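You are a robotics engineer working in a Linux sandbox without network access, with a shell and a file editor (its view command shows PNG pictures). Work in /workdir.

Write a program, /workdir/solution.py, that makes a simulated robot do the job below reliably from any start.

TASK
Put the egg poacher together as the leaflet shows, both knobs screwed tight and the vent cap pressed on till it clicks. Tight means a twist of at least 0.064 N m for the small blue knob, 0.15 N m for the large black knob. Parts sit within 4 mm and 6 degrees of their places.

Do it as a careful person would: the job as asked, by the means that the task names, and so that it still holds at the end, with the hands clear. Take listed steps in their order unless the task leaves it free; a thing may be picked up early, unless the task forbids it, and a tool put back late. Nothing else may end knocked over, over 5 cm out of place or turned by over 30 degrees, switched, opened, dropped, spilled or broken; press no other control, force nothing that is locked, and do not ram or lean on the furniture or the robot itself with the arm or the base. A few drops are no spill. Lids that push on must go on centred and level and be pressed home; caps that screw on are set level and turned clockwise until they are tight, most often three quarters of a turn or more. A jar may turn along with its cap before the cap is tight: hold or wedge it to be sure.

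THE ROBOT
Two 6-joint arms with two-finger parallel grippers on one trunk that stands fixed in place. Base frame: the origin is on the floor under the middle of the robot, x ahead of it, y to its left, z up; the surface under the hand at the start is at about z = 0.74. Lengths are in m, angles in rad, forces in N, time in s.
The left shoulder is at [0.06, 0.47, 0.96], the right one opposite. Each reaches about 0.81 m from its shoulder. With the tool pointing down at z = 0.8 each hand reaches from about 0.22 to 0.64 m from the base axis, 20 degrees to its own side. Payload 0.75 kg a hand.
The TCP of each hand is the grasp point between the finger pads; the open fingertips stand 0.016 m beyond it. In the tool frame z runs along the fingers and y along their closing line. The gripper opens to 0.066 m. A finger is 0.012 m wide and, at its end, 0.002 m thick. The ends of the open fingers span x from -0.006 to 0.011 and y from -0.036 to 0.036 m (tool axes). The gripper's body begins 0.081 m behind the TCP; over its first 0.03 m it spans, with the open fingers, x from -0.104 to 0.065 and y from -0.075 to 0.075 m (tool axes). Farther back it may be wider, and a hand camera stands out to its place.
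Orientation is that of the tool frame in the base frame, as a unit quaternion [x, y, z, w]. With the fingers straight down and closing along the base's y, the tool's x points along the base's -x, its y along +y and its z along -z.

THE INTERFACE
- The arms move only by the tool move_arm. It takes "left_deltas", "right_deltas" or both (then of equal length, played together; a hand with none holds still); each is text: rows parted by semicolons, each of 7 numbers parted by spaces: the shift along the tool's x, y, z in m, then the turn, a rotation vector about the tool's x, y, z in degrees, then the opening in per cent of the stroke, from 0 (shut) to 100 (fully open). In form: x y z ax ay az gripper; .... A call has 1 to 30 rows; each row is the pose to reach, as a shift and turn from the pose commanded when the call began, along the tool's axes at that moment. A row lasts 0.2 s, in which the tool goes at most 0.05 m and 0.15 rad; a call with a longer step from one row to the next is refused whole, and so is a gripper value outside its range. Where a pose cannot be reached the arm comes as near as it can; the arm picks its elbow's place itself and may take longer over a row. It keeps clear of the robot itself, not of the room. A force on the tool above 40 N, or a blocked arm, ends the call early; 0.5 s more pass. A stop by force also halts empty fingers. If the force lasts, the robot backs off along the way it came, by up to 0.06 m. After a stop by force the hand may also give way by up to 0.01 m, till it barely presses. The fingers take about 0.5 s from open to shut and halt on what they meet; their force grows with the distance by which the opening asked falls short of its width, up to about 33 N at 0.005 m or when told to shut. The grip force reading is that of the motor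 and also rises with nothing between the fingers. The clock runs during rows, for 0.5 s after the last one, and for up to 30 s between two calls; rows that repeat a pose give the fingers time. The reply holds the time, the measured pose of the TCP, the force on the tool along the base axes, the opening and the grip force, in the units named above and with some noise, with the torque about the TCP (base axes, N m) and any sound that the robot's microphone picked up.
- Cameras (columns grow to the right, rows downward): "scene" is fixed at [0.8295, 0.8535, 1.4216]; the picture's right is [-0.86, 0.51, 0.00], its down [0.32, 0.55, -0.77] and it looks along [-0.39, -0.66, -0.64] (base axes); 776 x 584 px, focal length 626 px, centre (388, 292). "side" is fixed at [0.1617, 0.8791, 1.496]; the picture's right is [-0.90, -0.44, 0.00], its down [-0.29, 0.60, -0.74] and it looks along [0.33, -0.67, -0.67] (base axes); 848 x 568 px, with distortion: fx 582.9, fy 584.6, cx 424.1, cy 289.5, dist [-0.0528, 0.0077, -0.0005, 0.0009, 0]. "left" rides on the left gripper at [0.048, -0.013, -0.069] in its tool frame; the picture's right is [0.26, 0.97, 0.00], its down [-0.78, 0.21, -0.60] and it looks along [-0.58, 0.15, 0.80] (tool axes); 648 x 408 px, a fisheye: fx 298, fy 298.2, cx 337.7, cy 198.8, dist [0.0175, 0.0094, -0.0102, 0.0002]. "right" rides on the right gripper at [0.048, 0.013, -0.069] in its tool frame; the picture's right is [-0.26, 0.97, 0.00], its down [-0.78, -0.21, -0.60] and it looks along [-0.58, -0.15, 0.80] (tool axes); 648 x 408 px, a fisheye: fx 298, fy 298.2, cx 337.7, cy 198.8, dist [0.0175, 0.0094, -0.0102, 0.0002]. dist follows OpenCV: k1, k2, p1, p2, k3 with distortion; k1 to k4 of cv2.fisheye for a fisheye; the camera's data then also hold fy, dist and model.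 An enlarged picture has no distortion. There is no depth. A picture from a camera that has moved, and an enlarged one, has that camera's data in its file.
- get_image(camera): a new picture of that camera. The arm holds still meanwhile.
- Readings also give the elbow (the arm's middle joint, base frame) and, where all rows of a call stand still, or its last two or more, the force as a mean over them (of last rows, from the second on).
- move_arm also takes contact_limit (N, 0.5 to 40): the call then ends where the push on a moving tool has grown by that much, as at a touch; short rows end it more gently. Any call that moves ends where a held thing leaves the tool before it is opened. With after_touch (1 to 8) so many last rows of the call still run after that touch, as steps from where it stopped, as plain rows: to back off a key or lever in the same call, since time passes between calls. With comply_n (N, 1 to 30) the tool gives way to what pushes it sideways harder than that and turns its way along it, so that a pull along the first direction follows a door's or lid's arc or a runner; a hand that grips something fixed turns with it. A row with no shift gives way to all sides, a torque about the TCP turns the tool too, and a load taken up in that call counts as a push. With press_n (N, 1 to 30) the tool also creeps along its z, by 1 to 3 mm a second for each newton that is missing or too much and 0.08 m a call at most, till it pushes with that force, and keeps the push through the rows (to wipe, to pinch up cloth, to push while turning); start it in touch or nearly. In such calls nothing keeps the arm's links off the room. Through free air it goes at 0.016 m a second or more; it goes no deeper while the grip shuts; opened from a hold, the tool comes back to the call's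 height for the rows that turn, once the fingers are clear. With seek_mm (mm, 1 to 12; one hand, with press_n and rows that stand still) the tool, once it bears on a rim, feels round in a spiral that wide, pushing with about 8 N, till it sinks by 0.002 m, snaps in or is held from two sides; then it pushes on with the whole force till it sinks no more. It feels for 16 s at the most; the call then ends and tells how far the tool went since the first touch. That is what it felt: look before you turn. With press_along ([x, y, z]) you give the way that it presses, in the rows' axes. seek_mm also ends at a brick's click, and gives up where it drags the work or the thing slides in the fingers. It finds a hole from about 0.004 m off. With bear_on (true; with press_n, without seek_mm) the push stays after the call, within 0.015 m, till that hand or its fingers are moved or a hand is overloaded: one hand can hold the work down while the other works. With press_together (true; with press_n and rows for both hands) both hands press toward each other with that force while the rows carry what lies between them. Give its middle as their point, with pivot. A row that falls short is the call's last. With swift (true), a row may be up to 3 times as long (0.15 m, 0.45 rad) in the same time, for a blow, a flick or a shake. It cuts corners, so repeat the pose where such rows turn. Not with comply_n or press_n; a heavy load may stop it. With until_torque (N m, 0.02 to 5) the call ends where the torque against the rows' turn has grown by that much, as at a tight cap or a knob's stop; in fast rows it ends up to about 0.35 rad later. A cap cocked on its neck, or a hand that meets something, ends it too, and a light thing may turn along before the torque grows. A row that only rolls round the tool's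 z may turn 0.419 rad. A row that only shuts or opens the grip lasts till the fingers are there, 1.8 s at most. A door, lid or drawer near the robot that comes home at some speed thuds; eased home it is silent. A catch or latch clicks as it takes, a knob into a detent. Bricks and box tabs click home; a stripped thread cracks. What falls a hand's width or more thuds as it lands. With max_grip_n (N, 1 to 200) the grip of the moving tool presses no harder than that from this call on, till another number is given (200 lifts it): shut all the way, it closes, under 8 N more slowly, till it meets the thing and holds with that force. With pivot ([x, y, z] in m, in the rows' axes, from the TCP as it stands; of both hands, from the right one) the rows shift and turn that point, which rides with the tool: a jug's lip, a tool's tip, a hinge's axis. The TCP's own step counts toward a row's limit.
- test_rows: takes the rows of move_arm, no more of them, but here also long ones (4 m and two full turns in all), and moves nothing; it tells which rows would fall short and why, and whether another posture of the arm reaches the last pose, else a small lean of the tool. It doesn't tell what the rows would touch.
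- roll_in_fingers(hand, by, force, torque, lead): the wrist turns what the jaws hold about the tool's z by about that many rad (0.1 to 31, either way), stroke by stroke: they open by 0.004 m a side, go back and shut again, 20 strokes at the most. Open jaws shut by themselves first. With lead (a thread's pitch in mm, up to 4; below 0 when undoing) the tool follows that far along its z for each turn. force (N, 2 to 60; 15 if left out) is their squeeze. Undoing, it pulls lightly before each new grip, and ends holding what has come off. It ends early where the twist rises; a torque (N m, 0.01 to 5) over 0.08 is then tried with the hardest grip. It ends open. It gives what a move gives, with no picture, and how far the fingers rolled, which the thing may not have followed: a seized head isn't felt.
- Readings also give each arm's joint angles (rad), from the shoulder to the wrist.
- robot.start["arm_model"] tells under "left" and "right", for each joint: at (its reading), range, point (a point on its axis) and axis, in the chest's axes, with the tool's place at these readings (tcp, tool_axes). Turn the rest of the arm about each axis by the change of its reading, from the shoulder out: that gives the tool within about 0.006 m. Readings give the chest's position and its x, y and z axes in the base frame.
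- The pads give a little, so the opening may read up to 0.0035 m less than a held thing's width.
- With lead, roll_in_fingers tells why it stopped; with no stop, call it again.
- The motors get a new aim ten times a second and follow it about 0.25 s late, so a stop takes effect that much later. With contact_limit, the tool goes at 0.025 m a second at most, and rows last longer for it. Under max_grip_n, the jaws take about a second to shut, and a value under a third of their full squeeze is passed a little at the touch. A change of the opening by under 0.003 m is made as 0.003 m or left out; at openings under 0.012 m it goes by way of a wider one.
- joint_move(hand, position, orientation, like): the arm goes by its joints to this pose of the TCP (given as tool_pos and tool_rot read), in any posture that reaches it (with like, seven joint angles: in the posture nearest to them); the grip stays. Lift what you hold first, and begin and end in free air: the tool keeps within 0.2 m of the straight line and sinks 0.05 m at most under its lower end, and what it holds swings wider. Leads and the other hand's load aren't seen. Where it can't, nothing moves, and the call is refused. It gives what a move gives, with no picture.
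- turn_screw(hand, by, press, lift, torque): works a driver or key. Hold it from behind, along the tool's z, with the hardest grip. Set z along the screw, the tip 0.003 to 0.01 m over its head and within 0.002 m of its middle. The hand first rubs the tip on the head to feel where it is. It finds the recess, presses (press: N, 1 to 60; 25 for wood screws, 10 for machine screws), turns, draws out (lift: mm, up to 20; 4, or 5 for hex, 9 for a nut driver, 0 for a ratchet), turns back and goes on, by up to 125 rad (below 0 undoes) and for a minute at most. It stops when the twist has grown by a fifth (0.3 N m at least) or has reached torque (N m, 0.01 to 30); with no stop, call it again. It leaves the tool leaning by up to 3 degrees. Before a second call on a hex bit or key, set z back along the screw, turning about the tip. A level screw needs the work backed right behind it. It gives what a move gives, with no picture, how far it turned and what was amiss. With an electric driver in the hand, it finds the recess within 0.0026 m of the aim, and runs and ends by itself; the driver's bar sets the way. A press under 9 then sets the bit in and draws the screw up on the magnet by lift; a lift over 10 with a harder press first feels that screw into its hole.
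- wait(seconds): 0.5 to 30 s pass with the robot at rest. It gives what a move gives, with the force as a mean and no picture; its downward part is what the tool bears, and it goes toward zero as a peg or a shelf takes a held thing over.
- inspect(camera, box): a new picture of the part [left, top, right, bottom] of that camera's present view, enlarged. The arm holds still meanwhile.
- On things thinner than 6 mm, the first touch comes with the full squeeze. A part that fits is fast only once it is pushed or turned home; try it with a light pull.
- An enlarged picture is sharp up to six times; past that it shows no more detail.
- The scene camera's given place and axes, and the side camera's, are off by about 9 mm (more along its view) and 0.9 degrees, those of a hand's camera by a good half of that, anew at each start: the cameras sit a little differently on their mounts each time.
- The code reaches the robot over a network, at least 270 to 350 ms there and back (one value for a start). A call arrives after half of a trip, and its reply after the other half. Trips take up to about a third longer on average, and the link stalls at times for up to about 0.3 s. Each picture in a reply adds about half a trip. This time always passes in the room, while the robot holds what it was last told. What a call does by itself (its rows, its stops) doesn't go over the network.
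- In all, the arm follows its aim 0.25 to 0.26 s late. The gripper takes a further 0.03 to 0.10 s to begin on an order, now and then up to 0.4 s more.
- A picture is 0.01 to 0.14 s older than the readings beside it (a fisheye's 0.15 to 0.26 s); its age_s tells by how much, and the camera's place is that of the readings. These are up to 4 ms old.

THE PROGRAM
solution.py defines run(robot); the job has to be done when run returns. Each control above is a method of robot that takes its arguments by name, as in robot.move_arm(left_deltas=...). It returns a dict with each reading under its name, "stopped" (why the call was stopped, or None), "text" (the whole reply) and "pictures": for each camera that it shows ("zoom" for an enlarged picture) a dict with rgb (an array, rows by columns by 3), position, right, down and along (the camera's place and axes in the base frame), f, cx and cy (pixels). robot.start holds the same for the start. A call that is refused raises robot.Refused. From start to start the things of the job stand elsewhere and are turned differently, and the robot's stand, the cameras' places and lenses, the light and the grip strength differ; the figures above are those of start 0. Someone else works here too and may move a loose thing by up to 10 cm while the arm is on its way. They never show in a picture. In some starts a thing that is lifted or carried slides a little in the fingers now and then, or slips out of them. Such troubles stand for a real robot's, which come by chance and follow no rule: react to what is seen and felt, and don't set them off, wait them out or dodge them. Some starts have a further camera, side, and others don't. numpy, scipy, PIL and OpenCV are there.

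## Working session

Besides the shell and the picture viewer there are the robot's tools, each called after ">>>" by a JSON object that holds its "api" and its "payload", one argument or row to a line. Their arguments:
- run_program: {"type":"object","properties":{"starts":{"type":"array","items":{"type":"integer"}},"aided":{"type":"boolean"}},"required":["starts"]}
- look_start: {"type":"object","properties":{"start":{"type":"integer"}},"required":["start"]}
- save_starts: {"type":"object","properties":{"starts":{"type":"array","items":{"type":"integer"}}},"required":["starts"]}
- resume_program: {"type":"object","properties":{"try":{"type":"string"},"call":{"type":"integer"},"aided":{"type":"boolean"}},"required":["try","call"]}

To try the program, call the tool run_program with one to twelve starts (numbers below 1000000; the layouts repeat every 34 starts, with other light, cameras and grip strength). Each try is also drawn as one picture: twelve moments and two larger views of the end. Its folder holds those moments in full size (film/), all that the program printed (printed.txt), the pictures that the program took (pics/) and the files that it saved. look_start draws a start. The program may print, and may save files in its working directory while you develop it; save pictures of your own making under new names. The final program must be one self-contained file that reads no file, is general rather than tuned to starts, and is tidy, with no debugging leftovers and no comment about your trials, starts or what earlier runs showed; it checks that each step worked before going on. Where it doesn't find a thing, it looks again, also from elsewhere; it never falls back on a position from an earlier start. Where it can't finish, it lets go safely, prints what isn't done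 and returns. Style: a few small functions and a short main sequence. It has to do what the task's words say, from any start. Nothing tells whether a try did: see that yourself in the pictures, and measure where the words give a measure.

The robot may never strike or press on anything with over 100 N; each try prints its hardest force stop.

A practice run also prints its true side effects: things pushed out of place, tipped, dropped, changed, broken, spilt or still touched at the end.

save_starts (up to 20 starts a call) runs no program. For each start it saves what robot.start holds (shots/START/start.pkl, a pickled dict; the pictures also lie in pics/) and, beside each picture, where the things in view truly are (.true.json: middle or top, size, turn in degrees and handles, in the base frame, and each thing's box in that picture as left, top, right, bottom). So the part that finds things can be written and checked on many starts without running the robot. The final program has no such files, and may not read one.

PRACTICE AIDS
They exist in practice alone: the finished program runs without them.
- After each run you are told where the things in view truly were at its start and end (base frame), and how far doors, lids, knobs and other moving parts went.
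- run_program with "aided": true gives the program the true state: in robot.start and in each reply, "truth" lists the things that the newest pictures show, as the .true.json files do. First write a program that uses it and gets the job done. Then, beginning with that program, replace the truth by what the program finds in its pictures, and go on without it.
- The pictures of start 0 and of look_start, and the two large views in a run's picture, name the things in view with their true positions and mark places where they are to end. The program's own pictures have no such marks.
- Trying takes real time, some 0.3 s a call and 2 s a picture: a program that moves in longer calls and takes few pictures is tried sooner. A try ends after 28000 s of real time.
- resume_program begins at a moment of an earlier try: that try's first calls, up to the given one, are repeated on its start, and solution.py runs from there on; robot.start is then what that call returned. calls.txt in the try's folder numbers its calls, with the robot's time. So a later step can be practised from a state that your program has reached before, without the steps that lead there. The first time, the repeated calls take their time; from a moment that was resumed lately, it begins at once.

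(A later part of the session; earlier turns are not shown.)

```bash
cd /workdir; wc -l src/*.py dev/*.py; cat src/a_head.py src/b_vision.py
```

```text
   146 src/a_head.py
   351 src/b_vision.py
   326 src/c_arm.py
   299 src/d_bench.py
   268 src/e_handling.py
   436 src/f_task.py
    18 src/g_run.py
    15 dev/allviews.py
    31 dev/arm0.py
    20 dev/cache17.py
  1826 dev/core.py
     5 dev/ed.py
    36 dev/err1.py
    32 dev/err2.py
    50 dev/fing1.py
    29 dev/geo1.py
    62 dev/geo2.py
   186 dev/harness.py
    25 dev/kin.py
    29 dev/lagdata.py
    14 dev/layouts.py
    81 dev/mock.py
    16 dev/mont.py
    40 dev/play.py
    28 dev/plot.py
    18 dev/rec.py
    60 dev/smoke.py
    75 dev/tv.py
    70 dev/vis0.py
     7 dev/x1.py
    44 dev/x10.py
    46 dev/x2.py
    26 dev/x3.py
    33 dev/x4.py
    23 dev/x5.py
    26 dev/x6.py
    29 dev/x7.py
    16 dev/x8.py
     5 dev/x9.py
  4847 total
"""Assemble the egg poacher as its leaflet shows.

The pan is drawn to where both hands can work upright. Every part is found and
steered by the hand cameras, which calibrate the arms on the large round parts.
Lengths are in m, except in the part tables, which are in mm.
"""
from dataclasses import dataclass

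import cv2
import numpy as np
from scipy.ndimage import gaussian_filter1d, maximum_filter1d
from scipy.spatial import ConvexHull
from scipy.spatial.transform import Rotation

MM, DEG = 0.001, np.pi / 180
TABLE = 0.74
AREA = np.array([[0.17, -0.85], [0.83, 0.85]])
UP = np.array([0.0, 0.0, 1.0])
DOWN = np.diag([-1.0, 1.0, -1.0])
STROKE = 0.066

# Contrasts across an outline: weights of the steps in red, green and blue, and of the step's size.
METAL, RIM, BOSS, PALE = (1.6, 0, -1, 0), (1.6, 0, -1.6, 0), (3, -6, 3, 0.4), (0.1, 0.3, 0.7, 0)
DARK, BLACK = (-0.33, -0.33, -0.33, 0), (0.6, -0.3, -1.2, 0)
YELLOW, RED, BLUE = (0.6, 0.2, -0.8, 0), (0.9, -0.5, -0.4, 0), (-1.3, 0, 1.3, 0)


@dataclass(frozen=True, eq=False)
class Part:
    """A round part: rings of (radius, height), a colour contrast that marks it, and details.

    Holes and discs are (x, y, radius, low, high, colour); lobes make an outline rough.
    """
    name: str
    rings: tuple
    colour: tuple
    height: float
    count: int = 1
    holes: tuple = ()
    discs: tuple = ()
    period: float = 0
    rough: float = 0

    @property
    def radius(self):
        return max(r for r, _ in self.rings) * MM

    @property
    def waist(self):
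        return np.mean([z for r, z in self.rings if r * MM == self.radius]) * MM


CUP_HOLES = tuple((56 * np.cos(a), 56 * np.sin(a), 32, 0, 2.5, METAL) for a in np.arange(45, 360, 90) * DEG)
LID_BOSSES = ((0, 0, 7, 54, 54, BOSS), (56, 0, 10, 48.5, 48.5, BOSS))
PAN = Part("pan", ((104, 62),), RIM, 62, period=360 * DEG)
CARRIER = Part("carrier", ((98, 1), (98, 2.5)), METAL, 22.5, holes=CUP_HOLES, period=90 * DEG)
LID = Part("lid", ((104, 10.5),), RIM, 62, discs=LID_BOSSES, period=360 * DEG)
CUP = Part("cup", ((17, 0), (25, 8), (35, 26), (35, 29)), YELLOW, 49, count=4,
           holes=((0, 0, 28.4, 29, 29, PALE),), period=360 * DEG)
COLLAR = Part("collar", ((25, 0), (25, 7.3), (24.3, 8)), BLACK, 8)
BLUE_KNOB = Part("blue knob", ((8.5, 0), (11.6, 7), (11.6, 18.7), (9.8, 21)), BLUE, 21, rough=0.7)
BLACK_KNOB = Part("black knob", ((11, 0), (17.1, 14), (17.1, 26.5), (14.9, 29)), BLACK, 29, rough=0.8)
CAP = Part("vent cap", ((9, 0), (9, 15), (6.8, 16.8)), RED, 17)
VENT = Part("vent", ((10, 42.5), (10, 48.5)), BOSS, 56.5, discs=((0, 0, 10, 48.5, 48.5, BOSS),), rough=0.7)
LARGE = (PAN, CARRIER, LID)
SMALL = (CUP, COLLAR, BLUE_KNOB, BLACK_KNOB, CAP)
TIPPY = (BLUE_KNOB, BLACK_KNOB, CAP)


class Failure(Exception):
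    """A step that could not be done."""


# ---------------------------------------------------------------- geometry

def rot(vector):
    return cv2.Rodrigues(np.asarray(vector, float))[0]


def rotvec(matrix):
    return Rotation.from_matrix(matrix).as_rotvec()


def frame(position, axes=np.eye(3)):
    pose = np.eye(4)
    pose[:3, :3], pose[:3, 3] = axes, position
    return pose


def upright(xy, z, yaw=0.0):
    return frame([xy[0], xy[1], z], rot(yaw * UP))


def resting(part, xy, yaw, tilt):
    """The pose of a part on the table with its waist over `xy` and its axis tilted toward `yaw`."""
    lowest = min(z * np.cos(tilt) - r * np.sin(tilt) for r, z in part.rings) * MM
    return frame(np.r_[xy, TABLE - lowest] - heading(yaw) * np.sin(tilt) * part.waist, rot(yaw * UP) @ rot([0, tilt, 0]))


def lifted(pose, height):
    return frame(pose[:3, 3] + height * UP, pose[:3, :3])


def backed(pose, distance):
    return pose @ frame(-distance * UP)


def inverse(pose):
    return frame(-pose[:3, :3].T @ pose[:3, 3], pose[:3, :3].T)


def apply(pose, points):
    return points @ pose[:3, :3].T + pose[:3, 3]


def nudged(pose, twist):
    return frame(pose[:3, 3] + twist[:3], rot(twist[3:]) @ pose[:3, :3])


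def twist_between(pose, goal):
    return np.r_[goal[:3, 3] - pose[:3, 3], rotvec(goal[:3, :3] @ pose[:3, :3].T)]


def shift_matrix(lever):
    """Maps a twist to the same motion about a point that lies `lever` away."""
    matrix = np.eye(6)
    matrix[:3, 3:] = np.cross(lever, np.eye(3))
    return matrix


def heading(angle):
    return np.stack([np.cos(angle), np.sin(angle), 0 * angle], -1)


def bearing(vector):
    return np.arctan2(vector[1], vector[0])


def wrap(angle, period=2 * np.pi):
    return (angle + period / 2) % period - period / 2


def norm(vector):
    return np.linalg.norm(vector, axis=-1)


# ---------------------------------------------------------------- vision

YAWS = np.arange(0, 360, 3) * DEG


class View:
    """A hand-camera picture with its colours scaled so that the table is white."""

    def __init__(self, picture, white):
        self.lens = picture
        self.rgb = cv2.GaussianBlur(picture["rgb"].astype(np.float32), (0, 0), 0.8) / white
        self.free = (cv2.blur(picture["rgb"], (5, 5)).max(2) > 8).astype(np.uint8)
        self.free = cv2.erode(self.free, np.ones((7, 7)), borderValue=0)
        self.camera = np.eye(4)
        self.spread = np.zeros((6, 6))

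    def pixels(self, points):
        lens, ray = self.lens, apply(inverse(self.camera), points)
        off_axis = np.hypot(ray[..., 0], ray[..., 1]) + 1e-12
        angle = np.minimum(np.arctan2(off_axis, ray[..., 2]), 1.5)
        scale = angle * np.polyval([*lens["dist"][::-1], 1], angle ** 2) / off_axis
        return ray[..., :2] * scale[..., None] * [lens["f"], lens["fy"]] + [lens["cx"] - 0.5, lens["cy"] - 0.5]

    def sample(self, pixels, image=None):
        image = self.rgb if image is None else image
        return cv2.remap(image, pixels.astype(np.float32), None, cv2.INTER_LINEAR)

    def colours(self, points):
        """The colours at a table of points, and which of them show."""
        pixels = self.pixels(points)
        return self.sample(pixels), self.sample(pixels, self.free)

    def hide_part(self, part, pose):
        around = heading(np.arange(0, 360, 15) * DEG)
        rings = (*part.rings, (part.rings[-1][0], part.height))
        self.hide(apply(pose, np.vstack([r * around + z * UP for r, z in rings]) * MM))

    def hide(self, points, margin=5):
        """Ignore the part of the picture that the hull of these points covers."""
        hull = cv2.convexHull(self.pixels(points).round().astype(np.int32))
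        cv2.fillConvexPoly(self.free, hull, 0)
        cv2.polylines(self.free, [hull], True, 0, 2 * margin)


def circle_edges(rings, colour, eye, count, centre=(0, 0), hole=False):
    """Points, tangents and colours of the silhouette of stacked rings; the part lies to their left."""
    rings, centre = np.array(rings) * MM, np.r_[centre, 0] * MM
    out = heading(np.linspace(0, 2 * np.pi, count, endpoint=False))
    scale = eye[2] / (eye[2] - rings[:, 1])
    support = (rings[:, 0] + (out @ (centre - eye))[:, None]) * scale
    ring = rings[support.argmin(1) if hole else support.argmax(1)]
    points = centre + out * ring[:, :1] + UP * ring[:, 1:]
    return points, np.cross(UP, out) * (-1 if hole else 1), np.tile(colour, (count, 1))


def hull_edges(rings, colour, eye, count):
    """The same for stacked rings that are seen from the side or from below."""
    points = np.vstack([r * heading(YAWS[::2]) + z * UP for r, z in rings]) * MM
    back, across = eye / norm(eye), np.linalg.svd(eye[None])[2][1]
    flat = (points - eye) @ np.c_[across, np.cross(back, across)] / ((eye - points) @ back)[:, None]
    corners = ConvexHull(flat).vertices
    corners = np.r_[corners, corners[0]]
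    length = np.r_[0, np.cumsum(norm(np.diff(flat[corners], axis=0)))]
    border = np.transpose([np.interp(np.linspace(0, length[-1], 2 * count + 1), length, axis) for axis in points[corners].T])
    tangents = np.diff(border[::2], axis=0)
    return border[1::2], tangents / norm(tangents)[:, None], np.tile(colour, (count, 1))


def outline(part, view, pose, rings=True, details=True):
    """A part's edges as this view sees them, in the part's frame."""
    eye = apply(inverse(pose), view.camera[:3, 3])
    colour = DARK if part.colour is BLACK and pose[2, 3] > TABLE + 0.04 else part.colour
    silhouette = hull_edges if part in TIPPY and eye[2] < 0.5 * norm(eye) else circle_edges
    edges = [silhouette(part.rings, colour, eye, 120 if part in LARGE else 48)] * rings
    for x, y, r, low, high, colour in (part.holes + part.discs) * details:
        edges.append(circle_edges(((r, low), (r, high)), colour, eye, 28, (x, y), bool(part.holes)))
    return [np.vstack(column) for column in zip(*edges)]


def edge_profiles(view, edges, pose, reach, grain=1.0):
    """Contrast across each edge point at offsets up to `reach` grains of so many px, and the offsets' Jacobian."""
    points, tangents = apply(pose, edges[0]), edges[1] @ pose[:3, :3].T
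    at = view.pixels(points)
    along = view.pixels(points + 1e-5 * tangents) - at
    along /= norm(along)[:, None] + 1e-12
    normal = along[:, ::-1] * [-1, 1]
    slope = np.stack([((view.pixels(points + 1e-5 * axis) - at) * normal).sum(1) for axis in np.eye(3)], 1) / 1e-5
    jacobian = np.hstack([slope, np.cross(points - pose[:3, 3], slope)]) / grain
    line = at[:, None] + grain * np.arange(-reach - 1.5, reach + 1.6, 0.5)[:, None] * normal[:, None]
    rgb = np.mean([view.sample(line + grain * side * along[:, None]) for side in (-1.5, 0, 1.5)], 0)
    step = rgb[:, :-6] - rgb[:, 6:]
    contrast = (np.dstack([step, norm(step)]) * edges[2][:, None]).sum(2)
    free = view.sample(line, view.free)[:, 3:-3] > 0
    return contrast * free, jacobian, free[:, 2 * reach]


def search_twist(contrast, jacobian, start, spread, rng):
    """The twist within the prior that puts the most edge points on a contrast."""
    reach = contrast.shape[1] // 2
    evidence = np.clip(contrast / 0.2, 0, 1)
    weight, rows = np.linalg.inv(spread), np.arange(len(jacobian))
    scatter = np.linalg.inv(weight + jacobian.T @ jacobian / len(rows) * (4 / reach) ** 2)
    best = np.zeros(6)
    for blur in reach * np.array([0.2, 0.14, 0.1, 0.07, 0.05, 0.03, 0.02]):
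        table = gaussian_filter1d(maximum_filter1d(evidence, int(blur) + 1), blur / 2 + 0.5)
        table[:, [0, -1]] = 0
        trials = best + rng.standard_normal((600, 6)) @ np.linalg.cholesky(scatter).T
        column = np.clip(np.rint(2 * trials @ jacobian.T) + reach, 0, 2 * reach).astype(int)
        score = table[rows, column].sum(1) - ((trials + start) @ weight * (trials + start)).sum(1) / 2
        elite = trials[np.argsort(score)[-20:]]
        best, scatter = elite[-8:].mean(0), np.cov(elite.T) + 0.15 * scatter
    return best


@dataclass
class Fit:
    """Where a part was seen, how surely, and the share of its outline that showed and matched."""
    pose: np.ndarray
    spread: np.ndarray
    shown: float
    match: float
    distance: float

    @property
    def xy(self):
        return self.pose[:2, 3]

    @property
    def yaw(self):
        return bearing(self.pose[:, 0])

    @property
    def quality(self):
        return self.match ** 2 * self.shown * 0.25 / max(self.distance, 0.25)


def fit_edges(view, model, guess, spread, reach, rough=0.0):
    """Fit model(pose) -> edges, which are true within `rough`, to the picture from a guess with this covariance."""
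    pose, rng = guess, np.random.default_rng(0)
    grain = max(1, rough * view.lens["f"] / norm(guess[:3, 3] - view.camera[:3, 3]))
    reach = max(4, int(reach / grain))
    while reach > 3:
        contrast, jacobian, _ = edge_profiles(view, model(pose), pose, reach, grain)
        pose = nudged(pose, search_twist(contrast, jacobian, twist_between(guess, pose), spread, rng))
        reach //= 3
    weight, offsets = np.linalg.inv(spread), np.arange(-3, 3.1, 0.5)
    for softness in (1.5, 1.0, 0.7, 0.6):
        contrast, jacobian, shown = edge_profiles(view, model(pose), pose, 3, grain)
        peak = contrast[:, 1:-1].argmax(1) + 1
        before, top, after = (contrast[np.arange(len(peak)), peak + k] for k in (-1, 0, 1))
        miss = offsets[peak] + (after - before) / (4 * (2 * top - before - after) + 1e-9)
        found = (top > 0.05) & (top >= after) & (top >= before) & (before * after > 0)
        miss = np.where(found, miss, 0)
        trust = found * np.clip(top / 0.15, 0, 1) / (1 + (miss / softness) ** 2) ** 2
        normal = jacobian.T * trust @ jacobian + weight
        pull = jacobian.T @ (trust * miss) - weight @ twist_between(guess, pose)
        pose = nudged(pose, np.linalg.solve(normal, pull))
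    match = (trust * shown).sum() / (shown.sum() + 1e-9)
    return Fit(pose, np.linalg.inv(normal), shown.mean(), match, norm(pose[:3, 3] - view.camera[:3, 3]))


def fit_part(view, part, guess, slack, details=True):
    """Fit a part that stands level within about `slack` of the guess."""
    shift = shift_matrix(guess[:3, 3] - view.camera[:3, 3])
    spread = shift @ view.spread @ shift.T + np.diag([slack, slack, MM, 0.004, 0.004, 0.1]) ** 2
    blur = 2.5 * np.sqrt(slack ** 2 + spread[2, 2] / 2) * view.lens["f"] / norm(guess[:3, 3] - view.camera[:3, 3])
    return fit_edges(view, lambda pose: outline(part, view, pose, True, details), guess, spread, min(blur, 30), part.rough * MM)


def likeness(part, rgb):
    """How much each colour looks like the part (0 to 1)."""
    red, green, blue = np.moveaxis(np.log(rgb + 0.03), -1, 0)
    warmth, tint, light = red - blue, green - (red + blue) / 2, rgb.mean(-1)
    metal = ((warmth + 0.02) / 0.08, (0.02 - tint) / 0.015)
    black = ((0.85 - light) / 0.3 + np.maximum(warmth, 0) / 0.2, (0.8 - abs(warmth)) / 0.3)
    tests = {
        PAN: metal, CARRIER: metal, COLLAR: black, BLACK_KNOB: black,
        CUP: ((green - blue) / 0.5, (warmth - 0.3) / 0.5),
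        CAP: ((red - green - 0.1) / 0.5, -tint / 0.15),
        BLUE_KNOB: ((-warmth - 0.2) / 0.25, (light - 0.15) / 0.1),
        LID: ((tint + 0.012) / 0.02, (0.17 - abs(warmth - 0.18)) / 0.04)}
    return np.clip(np.minimum(*tests[part]), 0, 1)


def candidates(view, part, box, height):
    """Places in the box that a ring of the part's contrast surrounds."""
    cell = min(part.radius / 4, 4 * MM)
    span = int(1.5 * part.radius / cell)
    axes = [np.arange(low - span * cell, high + (span + 1) * cell, cell) for low, high in box.T]
    grid = np.stack(np.broadcast_arrays(*np.ix_(*axes), height + part.waist), -1)
    pixels = view.pixels(grid)
    level = view.rgb @ np.float32(METAL[:3]) * 4 if part in LARGE else likeness(part, view.rgb)
    slope = np.array(np.gradient(cv2.GaussianBlur(view.sample(pixels, level), (0, 0), 0.8)))
    slope *= cv2.erode(view.sample(pixels, view.free), np.ones((3, 3))) / (np.hypot(*slope) + 0.12)
    offset = np.mgrid[-span:span + 1, -span:span + 1] * cell
    ring = np.exp(-((np.hypot(*offset) - part.radius) / (1.4 * cell)) ** 2)
    score = sum(cv2.filter2D(slope[k], -1, -offset[k] / part.radius * ring / ring.sum()) for k in (0, 1))
    score, grid = score[span:-span, span:-span], grid[span:-span, span:-span]
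    peaks = (score == cv2.dilate(score, np.ones((span, span)))) & (score > 0.12) & (norm(grid - view.camera[:3, 3]) < 0.6)
    return grid[peaks][np.argsort(-score[peaks])][:part.count + 2, :2]


def filling(view, part, pose):
    """How well the colours inside the outline suit the part."""
    shares = (0.2, 0.93) if part is CARRIER else (0.5, 0.7)
    points = np.multiply.outer(shares, heading(np.arange(0, 360, 15) * DEG)) * part.radius + UP * part.waist
    rgb, free = view.colours(apply(pose, points))
    return (likeness(part, rgb) * free).sum() / (free.sum() + 1)


def spun(points):
    """The points at each of the trial yaws."""
    return np.array([points @ rot(-yaw * UP) for yaw in YAWS])


def detail_votes(view, part, origin):
    """For each yaw, how well the part's holes or discs lie on contrasts."""
    points, tangents, colours = outline(part, view, frame(origin), rings=False)
    edges = np.vstack(spun(points)), np.vstack(spun(tangents)), np.tile(colours, (len(YAWS), 1))
    contrast, _, shown = edge_profiles(view, edges, frame(origin), 2)
    evidence = np.where(shown, np.clip(contrast.max(1) / 0.2, 0, 1) - 0.3, 0).reshape(len(YAWS), -1)
    return (evidence - np.median(evidence, 0)).mean(1) * 2


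def handle_votes(view, origin):
    """For each yaw, how much the picture shows a grey bar, less blue than its sides, where the pan's handle would be."""
    axis = origin + spun(np.array([[x, 0, 40] for x in range(130, 240, 8)]) * MM)
    across = np.cross(heading(YAWS)[:, None], view.camera[:3, 3] - axis)
    across /= norm(across)[..., None]
    rgb, free = map(np.array, zip(*(view.colours(axis + offset * MM * across) for offset in (-5, 5, -19, 19))))
    blueness = np.log(rgb + 0.05) @ [-0.9, 0.3, 0.7]
    ridge = np.clip((blueness[2:] - blueness[:2]).min(0) / 0.08, -0.5, 1) - 0.25
    return (np.where(likeness(CUP, rgb[:2]).max(0) < 0.2, ridge, -0.5) * free.min(0)).mean(1)


def tab_votes(view, origin):
    """For each yaw, how well the picture suits a cup's tab there: steps at its sides, yellow beyond the flange."""
    eye = view.camera[:3, 3] - origin

    def on_flange(spots):
        local = spun(np.array(spots) * MM)
        return eye + (local - eye) * (eye[2] - 29 * MM) / (eye[2] - local[..., 2:])

    profile = [(31.5, z) for z in range(30, 47, 4)] + [(30.5, 48), (32.5, 48)]
    sides = on_flange([[x, y, z] for y in (-9, 9) for x, z in profile])
    turn = max(norm(eye) / 6.3, 0.048) * UP
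    (one, one_free), (other, other_free) = (view.colours(origin + sides @ rot(side * turn)) for side in (-1, 1))
    steps = np.clip(norm(one - other) / (0.075 * norm(one + other) + 0.02), 0, 1) - 0.25
    face = on_flange([[31.5, y, z] for y in np.arange(-7.5, 8, 2.5) for z in (39, 44, 48)])
    rgb, free = view.colours(origin + face)
    yellow = (norm(face[..., :2]) > 36.5 * MM) * (likeness(CUP, rgb) - 0.5)
    return (steps * one_free * other_free).mean(1) + (yellow * free).mean(1)


def vent_votes(view, origin):
    """For each yaw, how well the picture suits the lid's vent there: an even disc unlike the glass and its stub."""
    middle = origin + spun(np.array([[56, 0, 48.5]]) * MM)
    around = heading(np.arange(0, 360, 22.5) * DEG)
    stub = np.vstack([1.5 * around[::4] + z * UP for z in (1, 4, 7)])
    disc, disc_free = view.colours(middle + 7.5 * MM * around)
    own = np.median(disc, 1, keepdims=True)

    def unlike(spots, usual):
        rgb, free = view.colours(middle + spots * MM)
        difference = norm((rgb - own) @ np.array([[0.2, -1.5, 1.2], [0.2, 3, 0], [0.2, -1.5, -1.2]]))
        return ((np.clip(difference / 0.15, 0, 1) - usual) * free).mean(1)

    glassy = np.clip(np.log(own[:, 0] + 0.03) @ [-0.5, 1, -0.5] / 0.03, -0.3, 1)
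    votes = unlike(12.5 * around, 0.5) - unlike(7.5 * around, 0.2) + 0.6 * unlike(stub, 0.5) - (1 + glassy) / 2
    return maximum_filter1d((votes + detail_votes(view, LID, origin)) * disc_free.mean(1), 3, mode="wrap").clip(-0.1)


def yaw_votes(view, part, origin):
    if part is CARRIER:
        return detail_votes(view, part, origin)
    return {CUP: tab_votes, LID: vent_votes, PAN: handle_votes}[part](view, origin)


def elected(votes):
    """The yaw that the votes point to."""
    smooth = gaussian_filter1d(votes, 1.5, mode="wrap")
    near = abs(wrap(YAWS - YAWS[smooth.argmax()])) < 20 * DEG
    floor = 0.6 * smooth.max() + 0.4 * smooth[near].min()
    return bearing(near * np.maximum(smooth - floor, 0) @ heading(YAWS))


def end_vote(view, part, pose):
    """How well the end that faces the camera suits the pose (-1 to 1): the foot has a bore, the top has none."""
    eye = apply(inverse(pose), view.camera[:3, 3])
    points = np.multiply.outer((1.5, 6.3), heading(YAWS[::10])) + UP * (part.height if eye[2] > 0 else 0)
    inner, outer = view.colours(apply(pose, points * MM))[0].mean((1, 2)) + 0.02
    return np.clip(abs(np.log(outer / inner)) / 0.15 - 1, -1, 1) * np.clip(-3 * eye[2] / norm(eye), -1, 1)


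def find(view, part, box=AREA, height=TABLE, bare=True):
    """Well-matching fits of the part standing inside the box, best first. A bare part shows its own colour."""
    fits = []
    for xy in candidates(view, part, box, height):
        if bare and filling(view, part, upright(xy, height)) < 0.2:
            continue
        fit = fit_part(view, part, upright(xy, height), 8 * MM if part in LARGE else 4 * MM, part in SMALL)
        if part in (CARRIER, LID):
            yaw = elected(yaw_votes(view, part, fit.pose[:3, 3]))
            fit = fit_part(view, part, upright(fit.xy, height, yaw), 3 * MM)
        fresh = all(norm(fit.xy - other.xy) > part.radius for other in fits)
        if fresh and fit.match > 0.25 and fit.shown > 0.45 and (not bare or filling(view, part, fit.pose) + fit.match / 3 > 0.45):
            fits.append(fit)
    return sorted(fits, key=lambda fit: -fit.match)


def find_large(view):
    """The pan, carrier and lid as far as this view shows them clearly."""
    found = {}
    fits = [(part, fit) for part in LARGE for fit in find(view, part)[:1] if fit.match > 0.4]
    for part, fit in sorted(fits, key=lambda pair: -pair[1].match):
        if all(norm(fit.xy - other.xy) > 0.16 for other in found.values()):
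            found[part] = fit
    return found


def bare_table(view, points):
    """Which of these points show the table's own colour."""
    rgb, free = view.colours(points)
    red, green, blue = np.moveaxis(np.log(rgb + 0.03), -1, 0)
    return (abs(red - blue + 0.04) < 0.15) & (abs(green - (red + blue) / 2) < 0.04) & (green > -0.7) & (free > 0)


def credit(view, part, fit):
    """How much a fit counts, by its outline, its colours and the bare table round it."""
    around = np.r_[fit.xy, TABLE] + np.multiply.outer(part.radius + np.array([0.008, 0.018]), heading(YAWS[::5]))
    return fit.quality * filling(view, part, fit.pose) * (0.1 + bare_table(view, around).mean())


def finger_corners(opening, side, length):
    """A finger's cross-section at this distance behind its tip, in the tool frame."""
    tip = np.array([[-1.4, 0, 15.8], [8.4, 0, 15.8], [8.4, 1.9, 15.8], [-1.4, 1.9, 15.8]]) * MM
    taper = np.array([[-0.35, 0.093, -1], [0.2, 0.093, -1], [0.203, 0.425, -1], [-0.2, 0.425, -1]])
    return (tip + length * taper + [0, opening / 2, 0]) * [1, side, 1]


def finger_edges(opening):
    """The fingers' silhouette as the hand camera sees it."""
    points, tangents = [], []
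    for side in (-1, 1):
        tip, root = finger_corners(opening, side, 0), finger_corners(opening, side, 0.03)
        for start, end, count in ((root[0], tip[0], 14), (tip[0], tip[1], 8), (tip[2], root[2], 14)):
            points.append(np.linspace(start, end, count + 4)[2:-2])
            tangents.append(np.tile(side * (start - end) / norm(end - start), (count, 1)))
    return np.vstack(points), np.vstack(tangents), np.tile(DARK, (len(np.vstack(points)), 1))
```

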